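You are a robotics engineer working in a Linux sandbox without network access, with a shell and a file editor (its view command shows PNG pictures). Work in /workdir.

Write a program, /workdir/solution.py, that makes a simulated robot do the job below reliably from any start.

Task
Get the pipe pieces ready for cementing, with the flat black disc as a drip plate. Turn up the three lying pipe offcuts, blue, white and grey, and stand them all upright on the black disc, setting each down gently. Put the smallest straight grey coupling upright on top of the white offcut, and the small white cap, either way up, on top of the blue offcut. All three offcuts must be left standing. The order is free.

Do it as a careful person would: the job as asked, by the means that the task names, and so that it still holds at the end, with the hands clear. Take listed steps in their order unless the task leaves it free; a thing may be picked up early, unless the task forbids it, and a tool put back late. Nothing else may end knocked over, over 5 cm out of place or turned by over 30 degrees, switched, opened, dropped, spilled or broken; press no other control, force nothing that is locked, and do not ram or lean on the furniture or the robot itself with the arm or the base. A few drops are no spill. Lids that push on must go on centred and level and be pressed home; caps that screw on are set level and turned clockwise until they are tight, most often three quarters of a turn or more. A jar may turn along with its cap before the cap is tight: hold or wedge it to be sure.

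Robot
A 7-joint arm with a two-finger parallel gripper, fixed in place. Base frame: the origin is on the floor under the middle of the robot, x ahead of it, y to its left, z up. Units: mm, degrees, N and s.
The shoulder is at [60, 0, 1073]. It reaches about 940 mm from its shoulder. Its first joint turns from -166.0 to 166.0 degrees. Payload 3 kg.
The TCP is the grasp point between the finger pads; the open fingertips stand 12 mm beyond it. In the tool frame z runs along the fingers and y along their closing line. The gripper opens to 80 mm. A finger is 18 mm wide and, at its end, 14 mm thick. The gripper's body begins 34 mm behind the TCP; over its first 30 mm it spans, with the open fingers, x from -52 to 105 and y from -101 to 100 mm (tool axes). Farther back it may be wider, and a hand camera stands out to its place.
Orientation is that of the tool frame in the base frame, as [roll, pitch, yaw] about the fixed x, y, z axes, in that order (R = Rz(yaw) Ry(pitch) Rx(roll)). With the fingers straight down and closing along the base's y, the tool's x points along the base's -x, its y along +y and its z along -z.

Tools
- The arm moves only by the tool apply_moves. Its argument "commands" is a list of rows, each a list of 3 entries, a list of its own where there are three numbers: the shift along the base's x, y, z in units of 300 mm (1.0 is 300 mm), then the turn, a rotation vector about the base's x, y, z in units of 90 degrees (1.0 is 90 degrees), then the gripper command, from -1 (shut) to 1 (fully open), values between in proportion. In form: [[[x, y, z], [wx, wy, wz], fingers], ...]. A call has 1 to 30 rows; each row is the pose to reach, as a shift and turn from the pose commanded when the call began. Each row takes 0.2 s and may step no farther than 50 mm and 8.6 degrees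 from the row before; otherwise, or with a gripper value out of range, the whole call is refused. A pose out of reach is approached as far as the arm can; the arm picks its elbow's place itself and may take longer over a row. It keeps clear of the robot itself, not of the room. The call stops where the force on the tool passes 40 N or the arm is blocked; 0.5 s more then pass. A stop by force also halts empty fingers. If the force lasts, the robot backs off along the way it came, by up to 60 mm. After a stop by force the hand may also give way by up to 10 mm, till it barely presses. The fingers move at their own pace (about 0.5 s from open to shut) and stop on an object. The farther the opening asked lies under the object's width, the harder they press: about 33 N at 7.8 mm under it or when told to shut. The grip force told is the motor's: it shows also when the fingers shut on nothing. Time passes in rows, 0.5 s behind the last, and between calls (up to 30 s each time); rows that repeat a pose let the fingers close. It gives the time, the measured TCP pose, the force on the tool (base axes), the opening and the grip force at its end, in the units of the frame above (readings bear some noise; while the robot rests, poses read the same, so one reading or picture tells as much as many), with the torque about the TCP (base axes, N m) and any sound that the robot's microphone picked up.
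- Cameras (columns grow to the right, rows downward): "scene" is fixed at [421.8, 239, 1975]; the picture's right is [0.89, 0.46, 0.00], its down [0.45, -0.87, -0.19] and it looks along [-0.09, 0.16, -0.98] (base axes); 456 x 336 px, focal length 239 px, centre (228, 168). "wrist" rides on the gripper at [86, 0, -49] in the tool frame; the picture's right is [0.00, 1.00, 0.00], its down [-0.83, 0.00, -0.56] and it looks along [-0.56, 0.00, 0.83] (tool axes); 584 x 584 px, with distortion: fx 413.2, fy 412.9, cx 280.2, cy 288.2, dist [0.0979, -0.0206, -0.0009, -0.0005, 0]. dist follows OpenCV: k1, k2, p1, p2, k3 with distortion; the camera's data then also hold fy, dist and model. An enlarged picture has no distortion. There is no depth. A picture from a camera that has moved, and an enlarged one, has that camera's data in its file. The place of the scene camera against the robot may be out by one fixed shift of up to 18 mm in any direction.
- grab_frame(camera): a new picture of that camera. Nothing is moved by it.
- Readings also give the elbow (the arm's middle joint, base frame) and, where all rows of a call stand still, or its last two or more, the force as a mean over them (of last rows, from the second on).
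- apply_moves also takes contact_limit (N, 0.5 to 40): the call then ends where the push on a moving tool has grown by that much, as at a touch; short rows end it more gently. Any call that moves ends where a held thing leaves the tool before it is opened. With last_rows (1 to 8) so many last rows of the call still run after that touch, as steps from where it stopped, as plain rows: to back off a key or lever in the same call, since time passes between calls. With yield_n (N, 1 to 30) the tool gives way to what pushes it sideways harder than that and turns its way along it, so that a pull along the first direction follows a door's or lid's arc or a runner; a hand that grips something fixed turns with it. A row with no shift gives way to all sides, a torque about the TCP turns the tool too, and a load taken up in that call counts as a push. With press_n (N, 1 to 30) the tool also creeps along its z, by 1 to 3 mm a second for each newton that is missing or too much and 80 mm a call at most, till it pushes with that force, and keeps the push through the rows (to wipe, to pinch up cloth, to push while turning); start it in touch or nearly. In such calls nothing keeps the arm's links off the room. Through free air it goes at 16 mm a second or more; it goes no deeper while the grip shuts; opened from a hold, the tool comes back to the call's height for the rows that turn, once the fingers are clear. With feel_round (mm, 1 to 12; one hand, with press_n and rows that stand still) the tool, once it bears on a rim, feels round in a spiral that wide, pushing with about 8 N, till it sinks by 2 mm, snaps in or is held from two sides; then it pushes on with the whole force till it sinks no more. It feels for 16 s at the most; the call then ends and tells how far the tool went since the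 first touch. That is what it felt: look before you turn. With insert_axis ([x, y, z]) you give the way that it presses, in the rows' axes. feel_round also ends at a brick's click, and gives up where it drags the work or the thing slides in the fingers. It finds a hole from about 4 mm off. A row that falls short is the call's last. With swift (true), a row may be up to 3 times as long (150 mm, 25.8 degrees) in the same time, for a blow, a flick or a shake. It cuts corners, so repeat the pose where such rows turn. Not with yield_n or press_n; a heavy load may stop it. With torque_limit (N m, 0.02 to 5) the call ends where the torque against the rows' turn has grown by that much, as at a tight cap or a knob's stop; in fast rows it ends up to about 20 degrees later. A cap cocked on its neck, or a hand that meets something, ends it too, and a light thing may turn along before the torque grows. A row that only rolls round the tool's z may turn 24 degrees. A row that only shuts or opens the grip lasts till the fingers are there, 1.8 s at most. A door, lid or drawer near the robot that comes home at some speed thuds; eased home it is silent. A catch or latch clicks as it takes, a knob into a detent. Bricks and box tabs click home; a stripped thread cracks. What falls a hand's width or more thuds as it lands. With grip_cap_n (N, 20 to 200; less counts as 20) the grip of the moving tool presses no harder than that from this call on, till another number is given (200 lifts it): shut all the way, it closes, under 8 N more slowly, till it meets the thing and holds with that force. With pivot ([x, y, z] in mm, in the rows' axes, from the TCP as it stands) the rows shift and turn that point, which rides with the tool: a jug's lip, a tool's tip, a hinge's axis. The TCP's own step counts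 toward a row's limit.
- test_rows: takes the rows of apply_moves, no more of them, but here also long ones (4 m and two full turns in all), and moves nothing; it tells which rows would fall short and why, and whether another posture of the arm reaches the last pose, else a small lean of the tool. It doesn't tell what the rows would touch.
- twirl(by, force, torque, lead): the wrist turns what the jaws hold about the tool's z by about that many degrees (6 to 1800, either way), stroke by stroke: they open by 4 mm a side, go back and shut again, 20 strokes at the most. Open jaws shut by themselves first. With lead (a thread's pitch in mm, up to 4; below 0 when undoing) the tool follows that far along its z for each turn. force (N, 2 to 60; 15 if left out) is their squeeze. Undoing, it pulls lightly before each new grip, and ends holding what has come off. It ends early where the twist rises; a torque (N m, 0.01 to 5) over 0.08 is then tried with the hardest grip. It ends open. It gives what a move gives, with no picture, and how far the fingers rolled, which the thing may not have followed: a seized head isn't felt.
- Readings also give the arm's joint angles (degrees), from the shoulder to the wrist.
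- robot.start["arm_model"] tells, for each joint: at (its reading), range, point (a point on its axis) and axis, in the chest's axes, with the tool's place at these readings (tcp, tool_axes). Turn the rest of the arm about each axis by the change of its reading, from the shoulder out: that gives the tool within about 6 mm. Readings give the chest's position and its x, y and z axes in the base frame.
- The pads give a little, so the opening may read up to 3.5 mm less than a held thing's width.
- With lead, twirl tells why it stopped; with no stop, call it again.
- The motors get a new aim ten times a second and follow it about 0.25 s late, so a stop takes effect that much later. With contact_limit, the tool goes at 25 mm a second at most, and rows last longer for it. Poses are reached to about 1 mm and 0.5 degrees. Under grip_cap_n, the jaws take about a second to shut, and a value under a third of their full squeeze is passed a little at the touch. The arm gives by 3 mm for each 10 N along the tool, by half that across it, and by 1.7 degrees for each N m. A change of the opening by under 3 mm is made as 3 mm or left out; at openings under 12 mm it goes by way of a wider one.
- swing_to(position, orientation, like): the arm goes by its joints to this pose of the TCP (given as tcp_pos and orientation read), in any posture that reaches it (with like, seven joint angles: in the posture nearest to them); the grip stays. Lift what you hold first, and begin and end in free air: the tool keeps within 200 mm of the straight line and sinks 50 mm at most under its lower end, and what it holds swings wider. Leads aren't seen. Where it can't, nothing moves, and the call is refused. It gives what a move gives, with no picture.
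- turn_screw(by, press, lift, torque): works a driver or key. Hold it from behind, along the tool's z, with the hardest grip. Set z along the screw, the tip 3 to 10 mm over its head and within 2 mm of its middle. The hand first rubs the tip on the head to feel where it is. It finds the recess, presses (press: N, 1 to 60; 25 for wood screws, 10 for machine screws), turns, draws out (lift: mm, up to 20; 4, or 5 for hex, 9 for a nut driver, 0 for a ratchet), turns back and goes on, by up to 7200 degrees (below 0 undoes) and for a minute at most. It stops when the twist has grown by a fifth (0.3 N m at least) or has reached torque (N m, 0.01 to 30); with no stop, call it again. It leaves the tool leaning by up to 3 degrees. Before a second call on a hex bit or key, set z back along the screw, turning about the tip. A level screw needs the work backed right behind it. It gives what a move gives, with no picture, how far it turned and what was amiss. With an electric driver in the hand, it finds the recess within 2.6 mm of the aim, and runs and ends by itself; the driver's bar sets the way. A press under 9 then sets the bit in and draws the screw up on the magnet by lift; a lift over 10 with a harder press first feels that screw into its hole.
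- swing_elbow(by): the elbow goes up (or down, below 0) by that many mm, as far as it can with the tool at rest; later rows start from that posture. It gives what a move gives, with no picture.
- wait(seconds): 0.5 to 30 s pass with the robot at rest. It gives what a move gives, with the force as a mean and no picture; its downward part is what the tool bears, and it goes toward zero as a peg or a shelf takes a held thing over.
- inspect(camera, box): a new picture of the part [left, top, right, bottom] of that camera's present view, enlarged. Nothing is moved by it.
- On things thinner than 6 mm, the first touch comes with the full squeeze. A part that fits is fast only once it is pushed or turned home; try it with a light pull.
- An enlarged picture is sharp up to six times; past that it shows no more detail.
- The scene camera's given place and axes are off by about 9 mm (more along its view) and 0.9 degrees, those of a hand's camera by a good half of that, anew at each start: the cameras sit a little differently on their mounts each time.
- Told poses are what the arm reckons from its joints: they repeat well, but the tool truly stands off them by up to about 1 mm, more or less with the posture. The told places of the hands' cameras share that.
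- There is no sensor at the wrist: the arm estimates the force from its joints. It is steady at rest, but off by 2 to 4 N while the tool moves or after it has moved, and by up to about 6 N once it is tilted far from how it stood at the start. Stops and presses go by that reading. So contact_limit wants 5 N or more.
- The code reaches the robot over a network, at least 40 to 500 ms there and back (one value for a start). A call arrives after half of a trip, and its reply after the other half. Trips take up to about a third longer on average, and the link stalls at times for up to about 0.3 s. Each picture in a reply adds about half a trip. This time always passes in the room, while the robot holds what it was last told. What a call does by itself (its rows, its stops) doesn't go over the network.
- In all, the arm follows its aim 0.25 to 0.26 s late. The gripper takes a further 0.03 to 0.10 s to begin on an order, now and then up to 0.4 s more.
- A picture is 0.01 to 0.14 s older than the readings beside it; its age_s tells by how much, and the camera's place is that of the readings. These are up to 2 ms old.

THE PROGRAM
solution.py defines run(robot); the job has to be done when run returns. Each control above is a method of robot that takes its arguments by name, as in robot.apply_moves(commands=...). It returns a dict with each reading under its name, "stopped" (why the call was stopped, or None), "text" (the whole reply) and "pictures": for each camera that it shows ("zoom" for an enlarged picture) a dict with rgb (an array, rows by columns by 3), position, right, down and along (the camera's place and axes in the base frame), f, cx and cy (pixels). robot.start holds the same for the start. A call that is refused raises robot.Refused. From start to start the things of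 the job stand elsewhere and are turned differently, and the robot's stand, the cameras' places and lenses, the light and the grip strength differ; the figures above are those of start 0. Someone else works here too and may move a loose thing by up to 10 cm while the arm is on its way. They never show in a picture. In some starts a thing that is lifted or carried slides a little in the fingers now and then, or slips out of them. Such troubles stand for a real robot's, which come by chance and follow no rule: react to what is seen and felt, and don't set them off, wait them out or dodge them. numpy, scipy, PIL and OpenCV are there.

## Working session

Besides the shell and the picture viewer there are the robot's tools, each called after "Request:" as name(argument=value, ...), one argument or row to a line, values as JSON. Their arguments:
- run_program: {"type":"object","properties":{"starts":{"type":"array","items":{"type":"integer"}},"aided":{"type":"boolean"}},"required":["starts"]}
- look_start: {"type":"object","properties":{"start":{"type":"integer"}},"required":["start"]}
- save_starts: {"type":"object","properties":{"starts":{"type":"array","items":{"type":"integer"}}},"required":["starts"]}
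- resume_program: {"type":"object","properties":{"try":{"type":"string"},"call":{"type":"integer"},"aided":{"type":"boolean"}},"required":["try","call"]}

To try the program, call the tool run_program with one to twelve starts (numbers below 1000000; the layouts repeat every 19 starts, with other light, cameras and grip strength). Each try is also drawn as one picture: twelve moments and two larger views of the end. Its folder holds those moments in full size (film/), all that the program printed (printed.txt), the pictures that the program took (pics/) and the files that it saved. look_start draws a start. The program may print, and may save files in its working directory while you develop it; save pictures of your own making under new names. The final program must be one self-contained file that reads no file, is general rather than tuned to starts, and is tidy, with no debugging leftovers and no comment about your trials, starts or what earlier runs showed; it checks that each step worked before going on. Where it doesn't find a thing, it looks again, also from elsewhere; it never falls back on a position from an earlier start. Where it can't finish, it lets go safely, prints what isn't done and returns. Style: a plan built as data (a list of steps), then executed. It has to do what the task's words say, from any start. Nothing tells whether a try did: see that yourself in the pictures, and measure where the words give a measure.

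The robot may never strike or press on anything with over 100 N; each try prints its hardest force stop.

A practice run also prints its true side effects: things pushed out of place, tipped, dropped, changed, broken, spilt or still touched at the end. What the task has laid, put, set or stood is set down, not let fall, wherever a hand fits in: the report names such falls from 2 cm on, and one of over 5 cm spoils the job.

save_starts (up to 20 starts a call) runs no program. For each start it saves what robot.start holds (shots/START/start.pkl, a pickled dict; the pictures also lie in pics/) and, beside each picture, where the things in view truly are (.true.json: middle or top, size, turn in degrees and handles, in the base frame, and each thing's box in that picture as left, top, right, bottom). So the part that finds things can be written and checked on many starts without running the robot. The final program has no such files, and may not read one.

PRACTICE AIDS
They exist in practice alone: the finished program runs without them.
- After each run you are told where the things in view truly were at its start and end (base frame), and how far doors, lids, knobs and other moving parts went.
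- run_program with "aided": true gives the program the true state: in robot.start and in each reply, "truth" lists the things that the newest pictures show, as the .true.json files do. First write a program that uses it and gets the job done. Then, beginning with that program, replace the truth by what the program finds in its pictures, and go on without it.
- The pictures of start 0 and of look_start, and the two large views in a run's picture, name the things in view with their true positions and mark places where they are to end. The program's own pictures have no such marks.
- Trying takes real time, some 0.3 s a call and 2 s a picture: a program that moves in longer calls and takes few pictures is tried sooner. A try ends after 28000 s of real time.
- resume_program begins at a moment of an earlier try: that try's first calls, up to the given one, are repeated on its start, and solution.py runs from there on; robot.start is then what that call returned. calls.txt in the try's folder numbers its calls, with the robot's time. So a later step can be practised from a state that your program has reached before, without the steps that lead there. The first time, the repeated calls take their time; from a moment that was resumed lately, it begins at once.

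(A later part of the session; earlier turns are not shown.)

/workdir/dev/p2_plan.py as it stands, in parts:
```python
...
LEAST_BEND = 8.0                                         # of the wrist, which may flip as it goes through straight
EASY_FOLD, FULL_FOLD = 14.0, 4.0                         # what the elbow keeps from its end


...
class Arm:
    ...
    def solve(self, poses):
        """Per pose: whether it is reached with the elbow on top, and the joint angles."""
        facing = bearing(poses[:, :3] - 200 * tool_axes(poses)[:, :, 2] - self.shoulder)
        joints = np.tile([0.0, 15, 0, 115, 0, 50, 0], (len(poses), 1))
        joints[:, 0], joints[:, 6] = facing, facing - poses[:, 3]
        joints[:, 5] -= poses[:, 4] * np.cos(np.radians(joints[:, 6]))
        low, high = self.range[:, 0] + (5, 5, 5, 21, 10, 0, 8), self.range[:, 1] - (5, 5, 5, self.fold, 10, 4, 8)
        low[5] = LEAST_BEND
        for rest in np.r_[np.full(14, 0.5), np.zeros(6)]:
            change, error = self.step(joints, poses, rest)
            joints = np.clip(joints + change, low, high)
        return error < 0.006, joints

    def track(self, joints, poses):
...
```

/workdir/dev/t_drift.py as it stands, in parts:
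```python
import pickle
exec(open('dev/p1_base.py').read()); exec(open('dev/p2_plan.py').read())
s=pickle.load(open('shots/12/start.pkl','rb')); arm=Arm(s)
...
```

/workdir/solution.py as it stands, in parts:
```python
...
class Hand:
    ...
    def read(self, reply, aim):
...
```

```bash
cd /workdir; cat dev/p5_hand.py dev/p6_scout.py
```

```text
# --------------------------------------------------------------------------- moving the hand

class Hand:
    """The robot's hand: where it is, what it holds, and the calls that move it."""

    def __init__(self, robot):
        self.robot = robot
        self.opening = FULL_OPENING
        self.held = None                # in the tool frame
        self.dropped = None             # in the base frame, as it left the fingers
        self.mount = np.zeros(6)
        joints = robot.start["joint angles"]
        self.pose = posed(STILL, joints[0] - joints[6], 0)
        self.read(robot.start, self.pose)

    def read(self, reply, aim):
        self.latest = None
        self.origin = np.array(reply["tcp_pos"], float)
        self.axes = Rotation.from_euler("xyz", reply["orientation"], degrees=True).as_matrix()
        self.width, self.joints = reply["grip_width"], np.array(reply["joint angles"])
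        azimuth = nearest_turn(bearing(self.axes[:, 1]) - 90, (self.pose[3] + aim[3]) / 2)
        tilt = np.degrees(np.arctan2(-self.axes[2, 0], -self.axes[2, 2]))
        self.pose = posed(self.origin, azimuth, tilt, np.degrees(np.arcsin(self.axes[2, 1])))

    @property
    def shape(self):
        return hand_shape(self.opening if self.held is None else self.width, self.held)

    @property
    def load(self):
        """What is held, as a list of tubes in the base frame."""
        return [] if self.held is None else [self.held.in_base(self.origin, self.axes)]

    def rows(self, poses):
        turns = Rotation.from_matrix(tool_axes(poses) @ self.axes.T).as_rotvec(degrees=True)
        for before, turn in zip(turns, turns[1:]):
            if np.linalg.norm(turn - before) > 180:         # past half a turn: keep going the same way
                turn -= 360 * unit(turn)
        fingers = 2 * self.opening / FULL_OPENING - 1
        return [[((pose[:3] - self.origin) / 300).tolist(), (turn / 90).tolist(), fingers]
                for pose, turn in zip(poses, turns)]

    def call(self, control, aim, **arguments):
        """Use a control; tells why it stopped, if it did, and notices a lost load."""
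        try:
            reply = control(**arguments)
        except self.robot.Refused as refusal:
            raise Unreachable(f"the robot refused a move ({refusal})") from refusal
        self.read(reply, aim)
        if self.held is not None and self.width < 2 * self.held.kind.radius - 8:
            (self.dropped,), self.held = self.load, None
            raise Knock(f"the {self.dropped.kind.name} is no longer in the fingers")
        return reply["stopped"]

    def send(self, rows, aim, **limits):
        return self.call(self.robot.apply_moves, aim, commands=rows, **limits)

    def raise_elbow(self):
        """Undo the elbow's sideways drift, as the planned arm has it on top."""
        if abs(self.joints[2]) > 30:
            self.call(self.robot.swing_elbow, self.pose, by=300)

    def change_posture(self, joints):
        """Swing the arm into the posture nearest to these joint angles; the hand ends where it is."""
        angles = Rotation.from_matrix(self.axes).as_euler("xyz", degrees=True)
        stopped = self.call(self.robot.swing_to, self.pose, position=self.origin.tolist(),
                            orientation=angles.tolist(), like=joints.tolist())
        if stopped:
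            raise Knock(f"the arm was stopped ({stopped})")

    def can_follow(self, path):
        poses = sampled(path, 400.0, 40.0)[1:]
        return len(poses) > 30 or "would fall short" not in self.robot.test_rows(commands=self.rows(poses))

    def follow(self, path, pace=1.0):
        """Go along a path, easing in and out of each leg."""
        pace *= 1.0 if self.held is None else 0.7
        stops = sampled([self.pose, *path[1:]], 800 * pace, 100.0)
        for a, b in zip(stops, stops[1:]):
            steps = stretch(a, b, 36 * pace, 6.5 * pace)
            if steps < 0.02 and len(stops) > 2:
                continue
            count = int(steps) + 3
            speed = np.minimum(np.minimum(np.arange(count), np.arange(count)[::-1]) + 1, 3)
            parts = np.cumsum(speed) / speed.sum()
            stopped = self.send(self.rows(a + np.outer(parts, b - a)), b)
            if stopped:
                raise Knock(f"the arm was stopped ({stopped})")
            if stretch(self.pose, b, 6.0, 3.0) > 1:
                raise Trouble("the arm fell short of a pose")
            if steps > 4:
                self.raise_elbow()

    def settle_at(self, pose):
        """A short, slow move, repeated till the pose is met closely."""
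        for _ in range(2):
            if stretch(self.pose, pose, 1.0, 0.8) < 1:
                break
            self.follow([self.pose, pose], 0.5)
        if stretch(self.pose, pose, 2.5, 2.0) > 1:
            raise Trouble("the arm fell short of a pose")

    def feel_toward(self, pose, limit, step):
        """Go straight to the pose, but stop at a touch; tells whether there was one."""
        count = min(int(stretch(self.pose, pose, step, 1.0)) + 1, 30)
        poses = np.linspace(self.pose, pose, count + 1)[1:]
        return bool(self.send(self.rows(poses), pose, contact_limit=limit))

    def set_fingers(self, opening):
        if opening != self.opening:
            self.opening = opening
            self.send([[[0, 0, 0], [0, 0, 0], 2 * opening / FULL_OPENING - 1]] * 2, self.pose)

    def picture(self):
        """What the hand camera shows; one picture serves until the next move."""
        if self.latest is None:
            self.call(self.robot.wait, self.pose, seconds=0.5)
            data = self.robot.grab_frame(camera="wrist")["pictures"]["wrist"]
            self.latest = Picture(data, (self.origin, self.axes, self.width))
        self.latest.correct(self.mount)
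        return self.latest


# --------------------------------------------------------------------------- finding things

CLOSE, WIDE = 250.0, 420.0                               # distances to look from
FREE_AIR = (120.0, 250.0)                                # from the bench's front edge and top
SURVEY_STOPS = ((260, -420), (70, -280), (260, -140), (50, 0), (260, 140), (30, 280), (260, 420))    # depth, along
CALIBRATION_VIEWS = ((260, 0, -60), (150, 34, -60), (150, 0, 50), (150, 34, 150))    # distance, slant, azimuth


class Scout:
    """Takes the hand through the room, and keeps up with what its camera shows there."""

    def __init__(self, robot):
        self.hand = Hand(robot)
        first = [Picture(data) for data in robot.start["pictures"].values()]
        self.room = Room(replace(find_bench(first), doubt=60.0))
        self.planner = Planner(Arm(robot.start), self.room)

    def go_to(self, goals):
        """Go to the first of these poses that there is a way to."""
        hand = self.hand
        for path in filter(hand.can_follow, self.planner.routes(hand.pose, hand.joints, goals, hand.shape)):
            hand.follow(path)
            return path[-1]
        raise Unreachable("found no clear way")

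    @property
    def planned_joints(self):
        return self.planner.arm.solve(self.hand.pose[None])[1][0]

    @property
    def flipped(self):
        """Whether the wrist or the shoulder has strayed out of the posture that moves are planned in."""
        return np.abs(self.hand.joints - self.planned_joints).max() > 90

    def free_air(self, like):
        """Poses high over the front of the bench, turned about as this one is; the easiest first."""
        bench = self.room.bench
        aside, tilt = np.array(list(itertools.product((0, -150, 150), (0, -20, 20, -40, 40)))).T
        poses = posed(bench.point(FREE_AIR[0], bench.along(like[:3]) + aside, FREE_AIR[1]), like[3], like[4] + tilt)
        return poses[ranked(self.planner.strain(poses) + np.abs(aside) / 150 + np.abs(tilt) / 40)]

    def travel(self, goals):
        """Go to one of the poses, by way of free air if need be; there a flipped, empty arm is swung back."""
        hand = self.hand
        if hand.held is None and self.flipped:
            with suppress(Unreachable):
                self.go_to(self.free_air(hand.pose))
                if self.flipped:
                    hand.change_posture(self.planned_joints)
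        with suppress(Unreachable):
            return self.go_to(goals)
        if len(goals):
            self.go_to(self.free_air((hand.pose + goals[0]) / 2))
        return self.go_to(goals)

    def look_at(self, target, distance, slant=0.0, azimuth=None):
        """A picture of the target, past whatever is held, and from farther off if the hand has no room."""
        hand = self.hand
        shape, sides = (hand_shape(FULL_OPENING), (0.0,)) if hand.held is None else (hand.shape, (-0.38, 0.38))
        azimuth = hand.pose[3] if azimuth is None else azimuth
        goals = self.planner.viewpoints(target, distance, slant, azimuth, shape, sides)
        if not len(goals):
            goals = self.planner.viewpoints(target, distance + 90, slant, azimuth, shape, sides)
        self.travel(goals)
        if hand.held is None:
            hand.set_fingers(FULL_OPENING)
        return hand.picture()

    def look_closely(self, tube, azimuth=None):
        if tube.upright and tube.kind != DISC:
            return self.look_at(tube.top, CLOSE, 22.0, azimuth)
        return self.look_at(tube.centre, CLOSE + tube.kind.radius, 0.0, azimuth)

    def another_azimuth(self, target):
        choices = self.planner.azimuths(target)[4:-4]
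        return self.planner.random.choice(choices[np.abs(choices - self.hand.pose[3]) > 60])

    def survey(self):
        """Map the bench, the tray and the things, and measure how the hand camera is mounted."""
        room, self.hand.mount = self.room, np.zeros(6)
        pictures = [self.look_at(room.bench.point(*stop), WIDE) for stop in SURVEY_STOPS]
        room.warmth = np.median([np.median(picture.tones[..., 1][picture.open_view > 0]) for picture in pictures])
        self.map_furniture(pictures, 25.0)
        room.tubes = assign(candidates(pictures, (CAP, WHITE), room))
        self.find(CAP)
        self.calibrate(room.tubes[CAP])
        for picture in pictures:
            picture.correct(self.hand.mount)
        self.map_furniture(pictures, 0.0)
        room.tubes = assign(candidates(pictures, KINDS, room, [room.tubes[CAP]])) | {CAP: room.tubes[CAP]}
        if COUPLING in room.tubes and room.tubes[COUPLING].upright:
            room.tubes[COUPLING] = replace(room.tubes[COUPLING], way=1)
        room.elbows = find_elbows(pictures, room)
        room.tubes = {kind: tube for kind, tube in room.tubes.items() if not any(map(tube.overlaps, room.elbows))}
        places = room.bench.along(np.array([room.tray.centre] + [tube.centre for tube in room.tubes.values()]))
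        room.span = places.min(), places.max()

    def map_furniture(self, pictures, doubt):
        room = self.room
        room.bench = replace(find_bench(pictures, room.bench), doubt=doubt + 10)
        tray = find_tray(pictures, room)
        if tray is None:
            raise Trouble("the tray was not found")
        room.tray = replace(tray, doubt=doubt / 2)
        room.bench = replace(room.bench, low_from=room.bench.along(tray.centre) - TRAY_OUTSIDE[1] - doubt)

    def calibrate(self, tube):
        """Find the camera's mounting error from how one thing seems to shift between views."""
        ahead, height, sightings = bearing(tube.centre - self.planner.arm.shoulder), tube.centre[2], []
        for distance, slant, turn in CALIBRATION_VIEWS:
            picture = self.look_at(tube.centre, distance, slant, ahead + turn)
            fit = fit_tube(picture, tube, [(18 * way, STILL) for way in np.eye(3)], picture.open_view)
            sightings.append((picture, (fit.tube.centre - picture.origin) @ picture.axes))
            mount, centre, misfit = solve_mount(sightings, height)
            if not fit.good or misfit > 4:
                raise Trouble("the views for the camera's calibration disagree")
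            self.hand.mount, tube = mount, replace(tube, centre=centre)
        self.room.note(replace(tube, centre=np.r_[centre[:2], height]))

    def certain_tubes(self):
        room = self.room
        tubes = [tube for kind, tube in room.tubes.items() if kind not in room.doubtful | {DISC}]
        return tubes + room.elbows + self.hand.load

    def view_of(self, picture, tube):
        """The part of the picture in which nothing known stands before this thing."""
        def distance(other):
            return np.linalg.norm(other.centre - picture.origin)

        view = picture.view_past([other for other in self.certain_tubes() if other.kind != tube.kind
                                  and (tube.kind == DISC or distance(other) < distance(tube))])
        for wall in self.room.tray.walls_between(picture.origin, tube.centre):
            picture.cover(view, wall)
        return view

    def sight(self, picture, tube, reach, strict=False):
        """Whether the thing is within `reach` of this place, where it is then noted; None if out of view."""
        view = self.view_of(picture, tube)
        fit = refit(picture, tube, reach, view)
        if not fit.shows(0.35):
            return None
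        if ((fit.clear if strict else fit.good) and has_its_colour(picture, fit.tube, view, self.room.warmth)
                and not any(fit.tube.overlaps(arm) for arm in self.room.elbows)):
            self.room.note(fit.tube)
            return True
        return False

    def views_for(self, kind):
        """Pictures of where the thing was last, of its surroundings, and then of the whole bench."""
        room, last = self.room, self.room.tubes.get(kind)
        looks = []
        if last is not None:
            looks += [lambda: self.look_closely(last),
                      lambda: self.look_closely(last, self.another_azimuth(last.centre)),
                      lambda: self.look_at(last.centre, WIDE, 0.0, self.another_azimuth(last.centre))]
        alongs = room.bench.along(room.tray.centre) + np.arange(-850.0, 151, 200)
        places = room.bench.point(np.array([[20.0], [210.0], [400.0]]), alongs).reshape(-1, 3)
        near = self.hand.origin if last is None else last.centre
        looks += [partial(self.look_at, place, 0.8 * WIDE, 0.0, room.bench.yaw)
                  for place in sorted(places, key=partial(apart, near))]
        for look in looks:
            try:
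                yield look()
            except Unreachable:
                continue

    def find(self, kind):
        """Get a close look at the thing, searching ever wider if it is not where it was."""
        room, last, rejected = self.room, self.room.tubes.get(kind), []
        room.doubtful |= {kind} if kind == DISC else {kind, *room.borne_by(kind)}
        for picture in self.views_for(kind):
            for other in TOP_DOWN:
                if other in room.doubtful and other in room.tubes:
                    self.sight(picture, room.tubes[other], 20 if other == kind else 6, strict=True)
            if kind not in room.doubtful:
                return
            fits = candidates([picture], room.doubtful, room, self.certain_tubes())
            tube = assign([fit for fit in fits if fit.tube.kind != kind
                           or not any(fit.tube.overlaps(other) for other in rejected)]).get(kind)
            if tube is not None:
                if last is not None and last.upright and tube.upright and abs(last.centre[2] - tube.centre[2]) < 8:
                    tube = replace(tube, way=last.way)      # shifted, not fallen
                room.tubes[kind] = tube
                for _ in range(2):
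                    if self.sight(self.look_closely(tube, self.another_azimuth(tube.centre)), tube, 20, strict=True):
                        return
                rejected.append(tube)
        raise Missing(f"the {kind.name} was not found")

    def approach(self, kind, goals):
        """Go to one of the poses beside the thing, and make sure that it is still there."""
        hand, room = self.hand, self.room
        opening, before = hand.opening, room.tubes[kind]
        goal = self.travel(goals)
        if hand.held is None and self.flipped:
            self.travel(goal[None])
        if self.sight(hand.picture(), before, 8) is False:
            self.find(kind)
            after = room.tubes[kind]
            if np.linalg.norm(after.centre - before.centre) > 5 or abs(after.axis @ before.axis) < 0.99:
                raise Trouble(f"the {kind.name} has moved")
            hand.set_fingers(opening)
            self.travel(goal[None])
        return goal

    def read_way_up(self, kind):
        """Tell a fallen coupling's ends apart by its print, looking at one side after another."""
        hand, room, tube = self.hand, self.room, self.room.tubes[kind]
        poses = self.planner.viewpoints(tube.centre, 150.0, 48.0, hand.pose[3], hand_shape(FULL_OPENING))
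        eyes = poses[:, :3] + tool_axes(poses) @ CAMERA_PLACE
        new_sides = unit(eyes - tube.centre) @ tube.normals(8).T > 0.48
        with suppress(Unreachable):
            while new_sides.any() and room.tubes[kind].unread:
                gain = new_sides.sum(1)
                pose = self.travel(poses[ranked(np.where(gain > 0, np.linspace(0, 8, len(gain)) - gain, np.inf))])
                new_sides[:, new_sides[(poses == pose).all(1).argmax()]] = False
                hand.set_fingers(FULL_OPENING)
                picture = hand.picture()
                if self.sight(picture, room.tubes[kind], 4):
                    tube = room.tubes[kind]
                    room.tubes[kind] = replace(tube, way=print_side(picture, tube, self.view_of(picture, tube)))
```

```bash
cd /workdir; python - <<'E'
p='dev/p2_plan.py'
s=open(p).read()
old="""        return error < 0.006, joints
"""
new="""        tight = joints[:, 3] > self.range[3, 1] - EASY_FOLD + 0.5
        return (error < 0.006) & ~(tight & (np.abs(joints[:, 4]) > MOST_TWIST)), joints
"""
assert s.count(old)==1
s=s.replace(old,new)
old="""EASY_FOLD, FULL_FOLD = 14.0, 4.0                         # what the elbow keeps from its end
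"""
new=old+"""MOST_TWIST = 80.0                                        # of the forearm, while the elbow is folded tightly
"""
assert s.count(old)==1
s=s.replace(old,new)
open(p,'w').write(s)
E
dev/mk.sh; awk 'length>120' solution.py; python /tmp/unused.py; cat dev/fake.py | head -150; cat dev/res2.py; cat dev/res.py
```

```text
built
once only: []
"""Offline stand-in: tracked kinematics, ideal vision, my own random moves and drops. python dev/fake.py first count [-v]"""
import pickle,glob,time,sys,json,io,contextlib,os,traceback
os.environ['OMP_NUM_THREADS']='1'; os.environ['OPENBLAS_NUM_THREADS']='1'
SRC=os.environ.get('SRC','/workdir/dev')
for f in sorted(glob.glob(SRC+'/p[1-7]_*.py')): exec(open(f).read())
cv2.setNumThreads(1)
NAMES={(32,100):WHITE,(32,80):GREY,(32,130):BLUE,(34,16):CAP,(28,39):COUPLING,(33,46):MIDDLE_COUPLING,(40,56):LARGE_COUPLING,(150,6):DISC}
V='-v' in sys.argv
_L=pickle.load(open('/workdir/runs/033_start395/log.pkl','rb'))[12]['room']
def true_room(n):
    T={}
    for t in json.load(open(f'/workdir/shots/{n}/pics/000_scene.true.json'))['things']:
        k='size' in t and NAMES.get((int(t['size'][0]),int(t['size'][2])))
        if k: T[k]=t
    yaw=T[WHITE]['yaw']+90; w=np.r_[T[WHITE]['centre'][:2],860.]
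    room=Room(Bench(yaw,w@heading(yaw)-124)); room.tray=Tray(w+110*heading(yaw)+330*heading(yaw+90),yaw+3)
    def loc(u,v,z): return room.tray.centre+u*heading(yaw+3)+v*heading(yaw+93)+z*UP
    room.tubes={MIDDLE_COUPLING:standing(MIDDLE_COUPLING,loc(-91,125,4)),LARGE_COUPLING:standing(LARGE_COUPLING,loc(-26,60,4)),COUPLING:replace(standing(COUPLING,loc(-32,133,4)),way=1)}
    for k in (WHITE,GREY,BLUE): room.tubes[k]=Tube(k,np.array(T[k]['centre']),heading(yaw+90 if False else T[k]['yaw']+90))
    for k in (CAP,DISC): room.tubes[k]=standing(k,np.r_[T[k]['centre'][:2],860.])
    for k,(u,v) in zip(ELBOW_ARMS,((55,-85),(70,15),(-40,-60))):
        room.elbows+=[Tube(k,loc(u,v,4+k.radius)+(k.length/2-k.radius)*heading(yaw+a),heading(yaw+a)) for a in (0,90)]
    return room
class Refused(Exception): pass
class Fake:
    Refused=Refused
    def __init__(s,seed):
        s.rng=np.random.default_rng(seed); n=seed%19
        m=[k for k in list(range(19))+list(range(100,140)) if k%19==n]; m=m[s.rng.integers(len(m))]
        s.start=pickle.load(open(f'/workdir/shots/{m}/start.pkl','rb')); s.room=true_room(n); s.arm=Arm(s.start)
        s.q=np.array(s.start['joint angles'],float); s.width=80.; s.held=None; s.calls=0; s.ev=[]; s.tests=0; s.minj6=99; s.hits=set()
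        s.movee=s.rng.choice([COUPLING,COUPLING,CAP,BLUE,WHITE,GREY,DISC]) if s.rng.random()<0.7 else None
        s.slip=0.02*(s.rng.random()<0.5); s.label=s.rng.uniform(0,360); s.swings=0
    def fk(s,q=None):
        t,R,p,a=s.arm.forward((s.q if q is None else q)[None]); return t[0],R[0],p[0],a[0]
    def step(s,q,pos,R,pull=None):
        tcp,tool,points,axes=s.fk(q); e=np.r_[(pos-tcp)/600,Rotation.from_matrix(R@tool.T).as_rotvec()]
        J=np.c_[np.cross(axes,tcp-points)/600,axes].T; free=np.ones(7); lo,hi=s.arm.range.T
        for _ in range(2):
            Jf=J*free; P=Jf.T@np.linalg.inv(Jf@Jf.T+2e-4*np.eye(6)); dq=P@e
            if pull is not None: dq=dq+pull-P@(J@pull)
            n=q+np.degrees(dq); out=(n<lo)|(n>hi)
            if not out.any(): break
            free[out]=0
        d=np.degrees(dq); return np.clip(q+d/max(1,np.abs(d).max()/15),lo,hi),np.abs(e).max()
    def reach(s,q,pos,R):
        for i in range(14):
            q,e=s.step(q,pos,R)
            if e<0.008 and i: return q,True
        return q,False
    def reply(s,stopped=None):
        t,R,_,_=s.fk(); s.calls+=1
        if V: print('    ',t.round(),s.job.hand.pose[3:].round() if hasattr(s,'job') else '',s.q.round().astype(int),round(s.width),stopped or '')
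        return {'tcp_pos':t,'orientation':Rotation.from_matrix(R).as_euler('xyz',degrees=True),'grip_width':s.width,'joint angles':s.q.copy(),'stopped':stopped}
    def poses(s,commands):
        t,R,_,_=s.fk(); return [(t+300*np.array(r[0]),Rotation.from_rotvec(90*np.array(r[1]),degrees=True).as_matrix()@R) for r in commands]
    def test_rows(s,commands):
        s.tests+=1; q=s.q.copy(); p0,R0=s.fk()[:2]
        for p,R in s.poses(commands):
            w=Rotation.from_matrix(R@R0.T).as_rotvec(); n=int(max(np.linalg.norm(p-p0)/50,np.linalg.norm(w)/.15))+1
            for a in np.arange(1,n+1)/n:
                q,ok=s.reach(q,p0+a*(p-p0),Rotation.from_rotvec(a*w).as_matrix()@R0)
                if not ok: return {'would fall short':1}
            p0,R0=p,R
        return {}
    def lowest(s,tube): return tube.skin()[:,2].min()+(1-FLAT)*tube.kind.radius*(not tube.upright)
    def support(s,tube):
        z=float(s.room.ground(tube.centre))
        return max([z]+[o.top[2] for k,o in s.room.tubes.items() if k!=DISC and o.upright and apart(o.top,tube.foot)<8])
    def apply_moves(s,commands,contact_limit=None):
        opening=(commands[-1][2]+1)*40
        for p,R in s.poses(commands):
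            s.q,ok=s.reach(s.q,p,R); s.minj6=min(s.minj6,s.q[5])
            t,R,pts,ax=s.fk()
            if not ok: break
            links=np.array([pts[5],pts[5]+60*ax[5],pts[5]-60*ax[5],pts[5]-110*ax[4],pts[5]-220*ax[4],pts[3]])
            if s.room.distances(links).min()<50: s.hits.add('link')
            if not contact_limit:
                sh=hand_shape(s.width); d=s.room.distances(t+sh[:,:3]@R.T)
                if d.min()<-2: s.hits.add('hand')
            if contact_limit and s.held:
                h=s.held.in_base(t,R)
                if s.lowest(h)<s.support(h): return s.reply('touch')
            if contact_limit and not s.held and opening==80 and getattr(s,'raking',None):
                if (t+FINGER[:,:3]@R.T)[:,2].min()<0: pass
            if s.held and not contact_limit and s.slip and s.rng.random()<s.slip/4: s.drop(); return s.reply('lost')
            if s.movee in s.room.tubes and not s.held and np.linalg.norm(s.room.tubes[s.movee].centre-t)<130 and s.calls>20 and not contact_limit and hasattr(s,'surveyed'): s.move()
        t,R,_,_=s.fk()
        if opening<1 and not s.held:
            s.width=0.
            for k,tube in s.room.tubes.items():
                if k!=DISC and tube.distance(t)<3:
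                    s.held=tube.in_tool(t,R); s.width=2*k.radius; del s.room.tubes[k]; break
        elif opening>=1:
            s.width=opening
            if s.held:
                h=s.held.in_base(t,R); s.held=None; z=s.support(h)
                if s.lowest(h)-z>20: s.hits.add('fall')
                s.room.tubes[h.kind]=replace(standing(h.kind,np.r_[h.centre[:2],z]),way=int(h.way*np.sign(h.axis[2]))) if h.upright else replace(h,centre=np.r_[h.centre[:2],z+FLAT*h.kind.radius],axis=heading(bearing(h.axis)))
        return s.reply()
    def free(s,t,drop=False):
        r=s.room; sk=t.skin(3.); sk=sk[sk[:,2]>=t.centre[2]]
        if r.bench.depth(t.centre)<t.kind.radius+15 or r.bench.depth(t.centre)>520 or r.tray.distance(sk).min()<0: return False
        return all((o.kind==DISC or (o.distance(sk).min()>0 and t.distance(o.skin()).min()>0)) and not (DISC in (o.kind,t.kind) and (70-max(t.kind.length/2,t.kind.radius) if drop else 0)<apart(o.centre,t.centre)<85+max(t.kind.length,o.kind.length,34)/2) for o in list(r.tubes.values())+r.elbows if o.kind!=t.kind)
    def move(s):
        k,s.movee=s.movee,None; t=s.room.tubes[k]
        if any(s.room.stands_on(a,k) or s.room.stands_on(k,a) for a in s.room.tubes): return
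        tcp,R,_,_=s.fk(); hand=tcp+hand_shape(s.width)[:,:3]@R.T
        for _ in range(30):
            n=replace(t,centre=t.centre+s.rng.uniform(40,100)*heading(s.rng.uniform(0,360)))
            if s.free(n) and s.room.tray.holds(n.centre)==s.room.tray.holds(t.centre) and n.distance(hand).min()>5:
                s.room.tubes[k]=n; s.ev.append('moved '+k.name); V and print('MOVED',k.name,n.centre.round()); return
    def drop(s):
        t,R,_,_=s.fk(); h=s.held.in_base(t,R); k=h.kind; low=h.upright and h.foot[2]<900
        for i in range(300):
            c=h.centre+s.rng.normal(size=3)*((4 if low else 25)+i); c[2]=s.room.ground(c)
            n=replace(standing(k,c),way=int(h.way*(1 if low else s.rng.choice((1,-1))))) if k==CAP or (k==COUPLING and (low or s.rng.random()<.4)) else Tube(k,c+FLAT*k.radius*UP,heading(s.rng.uniform(0,360)),abs(h.way))
            if s.free(n,True) and n.distance(t+hand_shape(0.)[:,:3]@R.T).min()>0: break
        s.room.tubes[k]=n; s.held=None; s.width=0.; s.slip*=.5; s.ev.append('slip '+k.name); V and print('SLIP',k.name,n.centre.round(),n.axis.round(1))
    def swing_elbow(s,by):
        p,R,_,_=s.fk()
        for _ in range(40):
            tcp,_,pts,ax=s.fk(); J=np.c_[np.cross(ax,tcp-pts)/600,ax].T; n=np.linalg.svd(J)[2][-1]
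            g=np.cross(ax[:3],pts[3]-pts[:3])[:,2]@n[:3]
            if abs(g)<45: break
            q,ok=s.reach(np.clip(s.q+2*np.sign(g)*n,*s.arm.range.T),p,R)
            if not ok: break
            s.q=q
        return s.reply()
    def swing_to(s,position,orientation,like):
        if s.held: raise Refused('load')
        q,ok=s.reach(np.array(like),np.array(position),Rotation.from_euler('xyz',orientation,degrees=True).as_matrix())
        if not ok: raise Refused('no posture')
        s.q=q; s.swings+=1; V and print("SWING"); return s.reply()
    def wait(s,seconds): return s.reply()
    def grab_frame(s,camera):
        t,R,_,_=s.fk(); d=dict(s.start['pictures']['wrist']); d.update(right=R[:,1],along=R@CAMERA_LOOK,down=np.cross(R@CAMERA_LOOK,R[:,1])); s.ev_pics=getattr(s,'ev_pics',0)+1
        return {'pictures':{'wrist':d}}
def share(picture,t,view):
    p,w=outline(t.kind,t.centre[None],t.axis[None],picture.origin); _,wt,seen=(np.ones(1),np.sqrt(np.linalg.norm(picture.project(p+.1*w)-picture.project(p),axis=-1)),sample(view,picture.project(p)))
    return float((wt*seen).sum()/(wt.sum()+1e-9))
def seen_as(t,guess=None):
    if t.upright: return replace(t,axis=UP,way=guess.way if guess is not None else 0)
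    f=1 if guess is None or guess.axis@t.axis>0 else -1
    return replace(t,axis=f*t.axis,way=guess.way if guess is not None else 0)
def refit(picture,tube,reach,view):
    t=F.room.tubes.get(tube.kind)
    if t is not None and np.abs(t.centre-tube.centre).max()<reach+3 and abs(t.axis@tube.axis)>.97: return Fit(seen_as(t,tube),.8,.8,share(picture,t,view))
    return Fit(tube,.1,.1,share(picture,tube,view))
def candidates(pictures,kinds,room,hiding=()):
# dev only: resume with everything but the cap in place (needs spy.py, aided)
_fb=find_bench
def find_bench(pictures,near=None): return Bench(45.2,384.0) if near is None else _fb(pictures,near)
_survey2=Job.survey
def survey(s):
    _survey2(s); room=s.room
    for k,c in ((GREY,(834,156,907)),(WHITE,(775,186,917)),(BLUE,(791,103,932)),(COUPLING,(776,185,987))):
        room.tubes[k]=Tube(k,np.array(c,float),UP,int(k==COUPLING))
    room.tubes.setdefault(DISC,Tube(DISC,np.array([805.,151.,863.5]),UP))
Job.survey=survey
# dev only: resume in mid-job with an empty hand (needs spy.py, aided). BENCH0 is set per try.
_fb=find_bench
def find_bench(pictures,near=None): return BENCH0 if near is None else _fb(pictures,near)
_survey2=Job.survey
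def survey(s):
    _survey2(s); room=s.room
    for k in (GREY,WHITE,BLUE):
        t=SPY.truth.get(k.name)
        if t and min(t['tilt'],180-t['tilt'])<10: room.tubes[k]=Tube(k,np.array(t['centre'],float),UP)
    if COUPLING in room.tubes: room.tubes[COUPLING]=replace(room.tubes[COUPLING],way=0)
Job.survey=survey
_ct=Hand.change_posture
def change_posture(s,j):
    say('  SWING from',s.joints,'to',j.round()); _ct(s,j)
Hand.change_posture=change_posture
```

```bash
cd /workdir; cat dev/p3_picture.py dev/p4_vision.py
```

```text
# --------------------------------------------------------------------------- pictures

def sample(image, pixels):
    """Interpolated image values at an array of pixel places."""
    count = pixels[..., 0].size
    maps = np.resize(pixels.astype(np.float32), (count // 1024 + 1, 1024, 2))
    values = cv2.remap(image, maps, None, cv2.INTER_LINEAR, borderMode=cv2.BORDER_REPLICATE)
    return values.reshape(-1, *image.shape[2:])[:count].reshape(pixels.shape[:-1] + image.shape[2:])


def smooth(image, sigma):
    return cv2.GaussianBlur(image, (0, 0), sigma)


class Picture:
    """A picture with its camera; `hand` is the tool's (origin, axes, opening) if it rides on it."""

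    def __init__(self, data, hand=None):
        self.data, self.hand = data, hand
        self.told_origin = np.array(data["position"]) if hand is None else hand[0] + hand[1] @ CAMERA_PLACE
        told = np.c_[data["right"], data["down"], data["along"]]
        self.told_axes = Rotation.from_matrix(told).as_matrix()
        self.size = np.array(data["rgb"].shape[1::-1])
        self.slope_cache = {}
        self.correct(np.zeros(6))

    def correct(self, mount):
        """Apply the camera's mounting error: a shift and a turn in its own axes."""
        self.origin = self.told_origin + self.told_axes @ mount[:3]
        self.axes = self.told_axes @ Rotation.from_rotvec(mount[3:], degrees=True).as_matrix()

    def project(self, points):
        local = (points - self.origin) @ self.axes
        depth = np.maximum(local[..., 2], 1.0)
        a, b = np.clip(local[..., 0] / depth, -1.6, 1.6), np.clip(local[..., 1] / depth, -1.6, 1.6)
        k1, k2, p1, p2 = self.data.get("dist", np.zeros(5))[:4]
        r2 = a * a + b * b
        grow = 1 + (k1 + k2 * r2) * r2 + 2 * (p1 * b + p2 * a)
        return np.stack([self.data["cx"] - 0.5 + self.data["f"] * (a * grow + p2 * r2),
                         self.data["cy"] - 0.5 + self.data.get("fy", self.data["f"]) * (b * grow + p1 * r2)], -1)

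    def cover(self, mask, points):
        points = points[(points - self.origin) @ self.axes[:, 2] > 5]
        if len(points) > 2:
            cv2.fillConvexPoly(mask, cv2.convexHull(self.project(points).round().astype(np.int32)), 0)

    @cached_property
    def open_view(self):
        """1 where the room shows, 0 at the border and behind the fingers."""
        mask = np.zeros(self.size[::-1], np.float32)
        mask[3:-3, 3:-3] = 1
        if self.hand is not None:
            origin, axes, opening = self.hand
            finger = FINGER[:, :3] * 1.1 + (0, opening / 2 + 1, 0)
            for side in (1, -1):
                self.cover(mask, origin + finger * (1, side, 1) @ axes.T)
        return mask

    def view_past(self, tubes):
        """The open view without what these tubes hide."""
        mask = self.open_view.copy()
        for tube in tubes:
            self.cover(mask, tube.skin(1.0))
        return mask

    def shows(self, pixels):
        return sample(self.open_view, pixels) > 0.99

    @cached_property
    def tones(self):
        """Log brightness and warmth (red over blue), whose steps do not depend on the exposure."""
        r, g, b = np.log(self.data["rgb"].astype(np.float32) + 12).transpose(2, 0, 1)
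        return np.dstack([(r + g + b) / 3, 3 * smooth(r - b, 1.0)])

    def slopes(self, blur):
        """Change of brightness and warmth per pixel, rightward and downward."""
        if blur not in self.slope_cache:
            down, right = np.gradient(smooth(self.tones, blur), axis=(0, 1))
            self.slope_cache[blur] = np.dstack([right, down]) * (2.5 * blur)
        return self.slope_cache[blur]


def find_bench(pictures, near=None):
    """The bench by its two long edges: the floor before it is warmer, the wall behind it lighter."""
    if near is None:
        yaws, fronts, reach, top = np.arange(-120, 120, 1.5), np.arange(200, 620, 8.0), 18, BENCH_HEIGHT
    else:
        yaws, fronts, reach, top = near.yaw + np.arange(-3, 3.1, 0.2), near.front + np.arange(-40, 41, 2.0), 4, near.top
    edges = ((0.0, 1, -0.54), (BENCH_DEPTH, 0, 0.7))      # depth, tone and its step toward the wall
    votes = np.zeros((len(yaws), len(fronts)))
    for (i, yaw), picture, (depth, tone, step) in itertools.product(enumerate(yaws), pictures, edges):
        line = Bench(yaw, depth, top).point(fronts[:, None], np.arange(-700, 700, 12.0))
        before, behind = (picture.project(line + way * heading(yaw)) for way in (-reach, reach))
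        change = (sample(picture.tones, behind) - sample(picture.tones, before))[..., tone] / step
        votes[i] += (np.clip(change, 0, 1) ** 2 * picture.shows(before) * picture.shows(behind)).sum(1)
    i, j = np.unravel_index(votes.argmax(), votes.shape)
    return Bench(yaws[i], fronts[j], top)


# --------------------------------------------------------------------------- fitting models to edges

NEAR_END, FAR_END = slice(-30), slice(-30, -20)          # among the pieces of an outline


@dataclass(frozen=True)
class Fit:
    """How well edges bear a tube out (0 to 1), overall and at its weaker end, and its share in view.

    `proof` grows with the length of outline that is borne out, and so compares fits of unlike shares.
    """
    tube: Tube
    support: float
    ends: float
    share: float
    proof: float = 0.0

    def shows(self, share):
        """Whether so much of the outline is in view; of a wide ring, less will do."""
        return self.share * max(1.0, self.tube.kind.radius / 36) > share

    @property
    def good(self):
        """Enough for a thing that was expected here."""
        return self.support > 0.42 and self.shows(0.35) and (self.tube.upright or self.ends > 0.33)

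    @property
    def clear(self):
        """Enough for a thing that might be anywhere."""
        return self.good and self.support > 0.53 and self.shows(0.6)


def outline(kind, centres, axes, eye, closed=False):
    """Pieces of the edges that tubes show to the eye: their middles, and the way along each."""
    radius, half = 0.988 * kind.radius, kind.length / 2
    shoulder, inner = half, kind.bore
    if closed:                                           # from afar, a chamfer's two edges look like one
        shoulder = half - kind.chamfer
        inner = kind.radius - kind.chamfer if np.linalg.norm(eye - centres.mean(0)) < 130 else 0.0
    along = ((eye - centres) * axes).sum(-1, keepdims=True)
    axes, along = axes * np.where(along < 0, -1, 1), np.abs(along)
    across = eye - centres - along * axes + 1e-3
    limb = np.arccos(np.minimum(radius / np.linalg.norm(across, axis=-1, keepdims=True), 1))
    count = 24 if kind.radius < 50 else 72
    circle, spread = np.linspace(-np.pi, np.pi, count, endpoint=False), np.linspace(-0.9, 0.9, 10)
    end_shows, step = along > half, 2 * np.pi / count
    parts = [  # height, radius, angle from the eye's side, length round the tube and length along it
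        (shoulder, radius, circle, radius * step * (end_shows | (np.abs(circle) < limb)), 0.0),
        (half, 0.988 * inner, circle, inner * step * end_shows, 0.0),
        (-half, radius, limb * spread, radius * limb / 5, 0.0),
        (half * spread, radius, limb, 0.0, half / 5 * (limb > 0)),
        (half * spread, radius, -limb, 0.0, half / 5 * (limb > 0)),
    ]
    parts = [np.broadcast_arrays(*part, limb)[:5] for part in parts]
    height, out, angle, round_it, along_it = np.concatenate(parts, axis=-1)[..., None]
    axes, front = axes[:, None], unit(across)[:, None]
    side, cos, sin = np.cross(axes, front), np.cos(angle), np.sin(angle)
    return (centres[:, None] + height * axes + out * (cos * front + sin * side),
            round_it * (cos * side - sin * front) + along_it * axes)


def edge_support(picture, points, ways, blur, view):
    """For each piece: how clear an edge runs along it, its weight, and whether it is in view."""
    pixels = picture.project(points)
    run = picture.project(points + 0.1 * ways) - pixels
    length = np.linalg.norm(run, axis=-1)
    right, down = (run / (length[..., None] + 1e-9)).transpose(2, 0, 1)[..., None]
    slopes = sample(picture.slopes(blur), pixels)
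    crossing = np.linalg.norm(slopes[..., :2] * down - slopes[..., 2:] * right, axis=-1)
    running = np.linalg.norm(slopes[..., :2] * right + slopes[..., 2:] * down, axis=-1)
    return crossing / (crossing + 2 * running + 0.12), np.sqrt(length), sample(view, pixels)


def evidence(support, weight, seen, counted=1.0):
    """Mean support of the counted pieces; a hidden one gets as much as a chance edge would."""
    weight = weight * counted
    return (weight * (seen * support + (1 - seen) * 0.25)).sum(1) / (weight.sum(1) + 1e-9)


def best_fit(judge, count):
    """The `count` numbers in -1..1 that judge(tries, blur) rates highest, bred from the best of many."""
    random = np.random.default_rng(0)
    tries = random.uniform(-1, 1, (150 * count ** 2, count))
    tries[::4] *= 0.25
    for blur in (3.0, 3.0, 2.0, 2.0, 1.4, 1.4, 1.0, 1.0, 1.0):
        best = tries[np.argsort(-judge(tries, blur))[:24]]
        a, b, c = best[random.integers(24, size=(3, 60 * count))]
        tries = np.clip(np.vstack([best, a + random.uniform(0.2, 1.0, (len(a), 1)) * (b - c)]), -1, 1)
    return best[:1]


def fit_outline(picture, guess, moves, view, doubt, closed):
    """Fit a tube's outline to the edges. Each move is a largest (shift, turn), and costs `doubt` in full."""
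    moves = np.array([np.r_[shift, turn] for shift, turn in moves])

    def moved(amounts):
        change = amounts @ moves
        return guess.centre + change[:, :3], Rotation.from_rotvec(change[:, 3:], degrees=True).apply(guess.axis)

    def pieces(amounts, blur):
        return edge_support(picture, *outline(guess.kind, *moved(amounts), picture.origin, closed), blur, view)

    counted = pieces(np.zeros((1, len(moves))), 1.0)[2]
    best = best_fit(lambda tries, blur: evidence(*pieces(tries, blur), counted) - doubt * np.abs(tries).sum(1),
                    len(moves))
    (centre,), (axis,) = moved(best)
    (support,), (weight,), (seen,) = pieces(best, 1.0)
    share = weight * seen / (weight.sum() + 1e-9)
    ends = [support[end] @ share[end] / share[end].sum() for end in (NEAR_END, FAR_END) if share[end].sum() > 0.05]
    return Fit(replace(guess, centre=centre, axis=axis), support @ share / max(share.sum(), 1e-3),
               min(ends, default=0.0), share.sum(), (seen * weight) @ (support - 0.3))


def end_is_closed(picture, tube, view):
    """Whether the brightness runs on over the bore's edge, at the end that the tube turns to the camera."""
    end = min((tube.top, tube.foot), key=lambda point: np.linalg.norm(point - picture.origin))
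    pixels = picture.project(end + (tube.kind.bore + np.array([1.0, -2.5]))[:, None, None] * tube.normals(10))
    rim, inside = sample(picture.tones[..., 0], pixels)[:, sample(view, pixels).min(0) > 0.99]
    return len(rim) > 8 and np.median(np.abs(rim - inside)) < 0.11


def fit_tube(picture, guess, moves, view, doubt=0.0):
    """Fit a tube by the look of an open end or, if that is what it shows, of its closed one."""
    if guess.kind.chamfer:
        fit = fit_outline(picture, guess, moves, view, doubt, closed=True)
        if end_is_closed(picture, fit.tube, view):
            return fit
    return fit_outline(picture, guess, moves, view, doubt, closed=False)


def refit(picture, tube, reach, view):
    """Fit a tube that rests within `reach` of where it was."""
    moves = [(reach * heading(0.0), STILL), (reach * heading(90.0), STILL)]
    return fit_tube(picture, tube, moves + [(STILL, 8 * UP)] * (not tube.upright), view)


def has_its_colour(picture, tube, view, bench_warmth):
    """Whether the face that the tube turns to the camera has the colour of its kind."""
    if tube.kind == DISC:
        return True
    toward = unit(picture.origin - tube.top)
    if tube.upright and toward[2] > 0.5:
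        points = tube.top + (tube.kind.radius + tube.kind.bore) / 2 * heading(np.arange(0.0, 360, 15))
    else:
        points = np.linspace(tube.foot, tube.top, 12)[1:-1] + 0.9 * tube.kind.radius * toward
    pixels = picture.project(points)
    pixels = pixels[sample(view, pixels) > 0.5]
    if len(pixels) < 3:
        return False
    brightness, warmth = np.median(sample(picture.tones, pixels), axis=0) - (4.8, bench_warmth - 0.3)
    paleness = brightness + 1.5 * warmth
    return {"blue": warmth < -1.2, "white": paleness > -0.15,
            "grey": -1.2 < warmth < 0.17 and paleness < 0.2}[tube.kind.colour]


def fit_load(picture, held):
    """Fit the held thing; that it has slid or swung round the pads is believed only on clear signs."""
    origin, axes, _ = picture.hand
    tube, closing, view = held.in_base(origin, axes), axes[:, 1], picture.open_view
    stride = min(12.0, 0.22 * tube.kind.length)

    def fit_near(shift, slide, aside, turn, doubt):
        swing = (np.radians(turn) * np.cross(closing, tube.centre + shift - origin), turn * closing)
        moves = [(way, STILL) for way in (slide * tube.axis, aside * np.cross(closing, tube.axis), 2 * closing)]
        return fit_tube(picture, replace(tube, centre=tube.centre + shift), moves + [swing], view, doubt)

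    def merit(fit):
        swing = np.degrees(np.linalg.norm(np.cross(fit.tube.axis, tube.axis)))
        return fit.proof - (0 if fit is firm else 5 + swing / 6)

    firm = fit_near(STILL, 2, 2, 1, 0.02)
    loose = [fit_near(1.5 * stride * way, stride, 6, 20, 0.01) for way in (STILL, tube.axis, -tube.axis)]
    loose += [fit_near(1.7 * stride * way, stride / 2, 5, 6, 0.01) for way in (axes[:, 2], -UP)]
    fit = max([firm] + loose, key=merit)
    return replace(fit, tube=fit.tube.in_tool(origin, axes))


def print_side(picture, tube, view):
    """1 if a coupling's bright print shows on the half that its axis points to, -1 if on the other, else 0."""
    normals, heights = tube.normals(2)[:, None], np.arange(-18.0, 18.1, 0.5)
    wall = tube.centre + tube.kind.radius * normals + heights[:, None] * tube.axis
    pixels = picture.project(wall)
    brightness = sample(smooth(picture.tones[..., 0], 0.8), pixels)
    marks = cv2.morphologyEx(brightness, cv2.MORPH_TOPHAT, np.ones((1, 17), np.uint8))     # glare runs lengthwise
    in_view = sample(view, pixels) * ((unit(picture.origin - wall) * normals).sum(-1) > 0.4)
    sides = np.sign(heights) * (np.abs(np.abs(heights) - PRINT_HEIGHT) <= 3)
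    amount = (np.clip(marks / 0.15 - 0.6, 0, 1) * in_view * sides).sum()
    return int(np.sign(amount)) if abs(amount) > 45 else 0


def solve_mount(sightings, height):
    """From (picture, middle in camera axes) pairs: the camera's mounting error, the middle, and the misfit."""
    def errors(x):
        rows = [x[:3] / 8, x[3:6] / 0.5, (x[8:] - height) / 2]
        for picture, seen in sightings:
            picture.correct(x[:6])
            ray, off = unit(seen), (x[6:] - picture.origin) @ picture.axes - seen
            rows += [np.cross(ray, off) / 0.3, [ray @ off / (0.006 * seen[2])]]
        return np.concatenate(rows)

    picture, seen = sightings[0]
    fit = least_squares(errors, np.r_[np.zeros(6), picture.origin + picture.axes @ seen])
    return fit.x[:6], fit.x[6:], np.abs(errors(fit.x)).max()


# --------------------------------------------------------------------------- searching the bench

def edge_map(views, area, step):
    """Edges seen on a level grid, as complex numbers whose angle is twice the edge's direction."""
    total, count = 0.0, 0.0
    for picture, view in views:
        pixels = picture.project(area)
        down, across = np.gradient(smooth(sample(picture.tones, pixels), 1.0), axis=(0, 1))
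        way, seen = across - 1j * down, sample(view, pixels)
        total = total + seen * (way ** 2).sum(-1) / ((np.abs(way) ** 2).sum(-1) + 0.002 * step)
        count = count + seen
    return total / np.maximum(count, 1)


def circle_line(radius):
    points = radius * np.exp(2j * np.pi * np.arange(0, 1, 0.1 / radius))
    return points, 1j * points / radius


def polygon_line(corners):
    points = np.concatenate([np.linspace(a, b, int(abs(b - a)), endpoint=False)
                             for a, b in zip(corners, np.roll(corners, -1))])
    ways = np.roll(points, -1) - points
    return points, ways / np.abs(ways)


def box_line(half):
    return polygon_line(np.array([1, -1, -1, 1]) * half[0] + 1j * np.array([1, 1, -1, -1]) * half[1])


def match_lines(views, room, height, lines, turns, step, count):
    """The `count` best (place, direction) matches of level lines at this height over the ground."""
    bench = room.bench
    area = bench.point(np.arange(-20.0, BENCH_DEPTH, step)[:, None], np.arange(-850.0, 850, step))
    coarse = area[::8, ::8] + height * UP
    seen = np.flatnonzero(np.any([picture.shows(picture.project(coarse)) for picture, _ in views], axis=(0, 1)))
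    if len(seen) < 2:
        return []
    area = area[:, 8 * seen[0]:8 * seen[-1]]
    area[..., 2] = room.ground(area) + height
    edges = edge_map(views, area, step)
    points, ways = map(np.concatenate, zip(*lines))
    size, scores = int(np.abs(points).max() / step) + 2, []
    for turn in np.exp(1j * np.radians(turns)):
        cells = np.round(size * (1 + 1j) - points * turn / step)
        kernel = np.zeros((2 * size + 1, 2 * size + 1), np.complex64)
        np.add.at(kernel, (cells.real.astype(int), cells.imag.astype(int)), np.conj(ways * turn) ** 2 / len(ways))
        scores.append(fftconvolve(edges, kernel, mode="same").real)
    best = np.max(scores, axis=0)
    peaks = np.argwhere((best == maximum_filter(best, int(24 / step))) & (best > 0.15))
    peaks = peaks[np.argsort(-best[tuple(peaks.T)])[:count]]
    return [(area[i, j], bench.yaw + turns[np.argmax([score[i, j] for score in scores])]) for i, j in peaks]


def search(picture, kind, room, view):
    """Fits of the thing wherever the picture hints at it, standing or lying."""
    views, guesses = [(picture, view)], []
    rings = [circle_line(kind.radius), circle_line(kind.bore)]
    for lines in [rings] + [rings[:1]] * bool(kind.chamfer):
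        for top, _ in match_lines(views, room, kind.length, lines, [0.0], 1.2, 3):
            guesses.append(Tube(kind, top - UP * kind.length / 2, UP))
    if kind != DISC:
        box = [box_line((kind.length / 2, kind.radius))]
        for centre, turn in match_lines(views, room, FLAT * kind.radius, box, np.arange(0.0, 180, 6), 2.5, 3):
            guesses.append(Tube(kind, centre, heading(turn)))
    return [refit(picture, guess, 5 if guess.upright else 10, view) for guess in guesses]


def candidates(pictures, kinds, room, hiding=()):
    """Fits of these things in the right colours and clear of the `hiding` tubes, the best first."""
    fits = []
    for picture in pictures:
        view = picture.view_past(hiding)
        fits += [fit for kind in kinds for fit in search(picture, kind, room, view)
                 if fit.good and room.on_bench(fit.tube.centre)
                 and not any(fit.tube.overlaps(tube) for tube in hiding)
                 and has_its_colour(picture, fit.tube, view, room.warmth)]
    return sorted(fits, key=lambda fit: -fit.support)


def assign(fits):
    """One tube of each kind, no two in one place."""
    found = {}
    for fit in fits:
        if fit.clear and not any(fit.tube.overlaps(tube) for tube in found.values()):
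            found.setdefault(fit.tube.kind, fit.tube)
    return found


def find_elbows(pictures, room):
    """The arms of the elbows that lie in the tray."""
    arms = []
    for kind in ELBOW_ARMS:
        side, far = kind.radius, kind.length - kind.radius
        shape = polygon_line(np.array([far - side * 1j, far + side * 1j, side + side * 1j, side + far * 1j,
                                       -side + far * 1j, -side, -0.7 * (side + side * 1j), -side * 1j]))
        known = arms + [tube for tube in room.tubes.values() if tube.upright]
        views = [(picture, picture.view_past(known)) for picture in pictures
                 if picture.shows(picture.project(room.tray.centre[None]))[0]]
        matches = match_lines(views, room, FLAT * side, [shape], np.arange(0.0, 360, 6), 2.5, 6) if views else []
        for bend, turn in [match for match in matches if room.tray.beyond(match[0], TRAY_INSIDE) < -side][:1]:
            arms += [Tube(kind, bend + (far - side) / 2 * way, way) for way in heading(turn + np.array([0.0, 90.0]))]
    return arms


def find_tray(pictures, room):
    """The tray by the two edges of its rim, or None."""
    lines = [box_line(TRAY_INSIDE), box_line(TRAY_OUTSIDE)]
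    views = [(picture, picture.open_view) for picture in pictures]
    points, ways = (np.concatenate(part)[::12] for part in zip(*lines))
    for centre, yaw in match_lines(views, Room(room.bench), TRAY_RIM, lines, np.arange(0.0, 180, 2.5), 3.0, 1):
        def judge(tries, blur):
            ahead, left = (heading(yaw + 3 * tries[:, 2] + turn)[:, None] for turn in (0, 90))
            places, runs = (part.real[:, None] * ahead + part.imag[:, None] * left for part in (points, ways))
            places = places + (centre + tries * (8, 8, 0))[:, None]
            return sum(evidence(*edge_support(picture, places, runs, 1.5 * blur, view)) for picture, view in views)

        best = best_fit(judge, 3)
        return Tray(centre + best[0] * (8, 8, 0) - TRAY_RIM * UP, yaw + 3 * best[0, 2])
```

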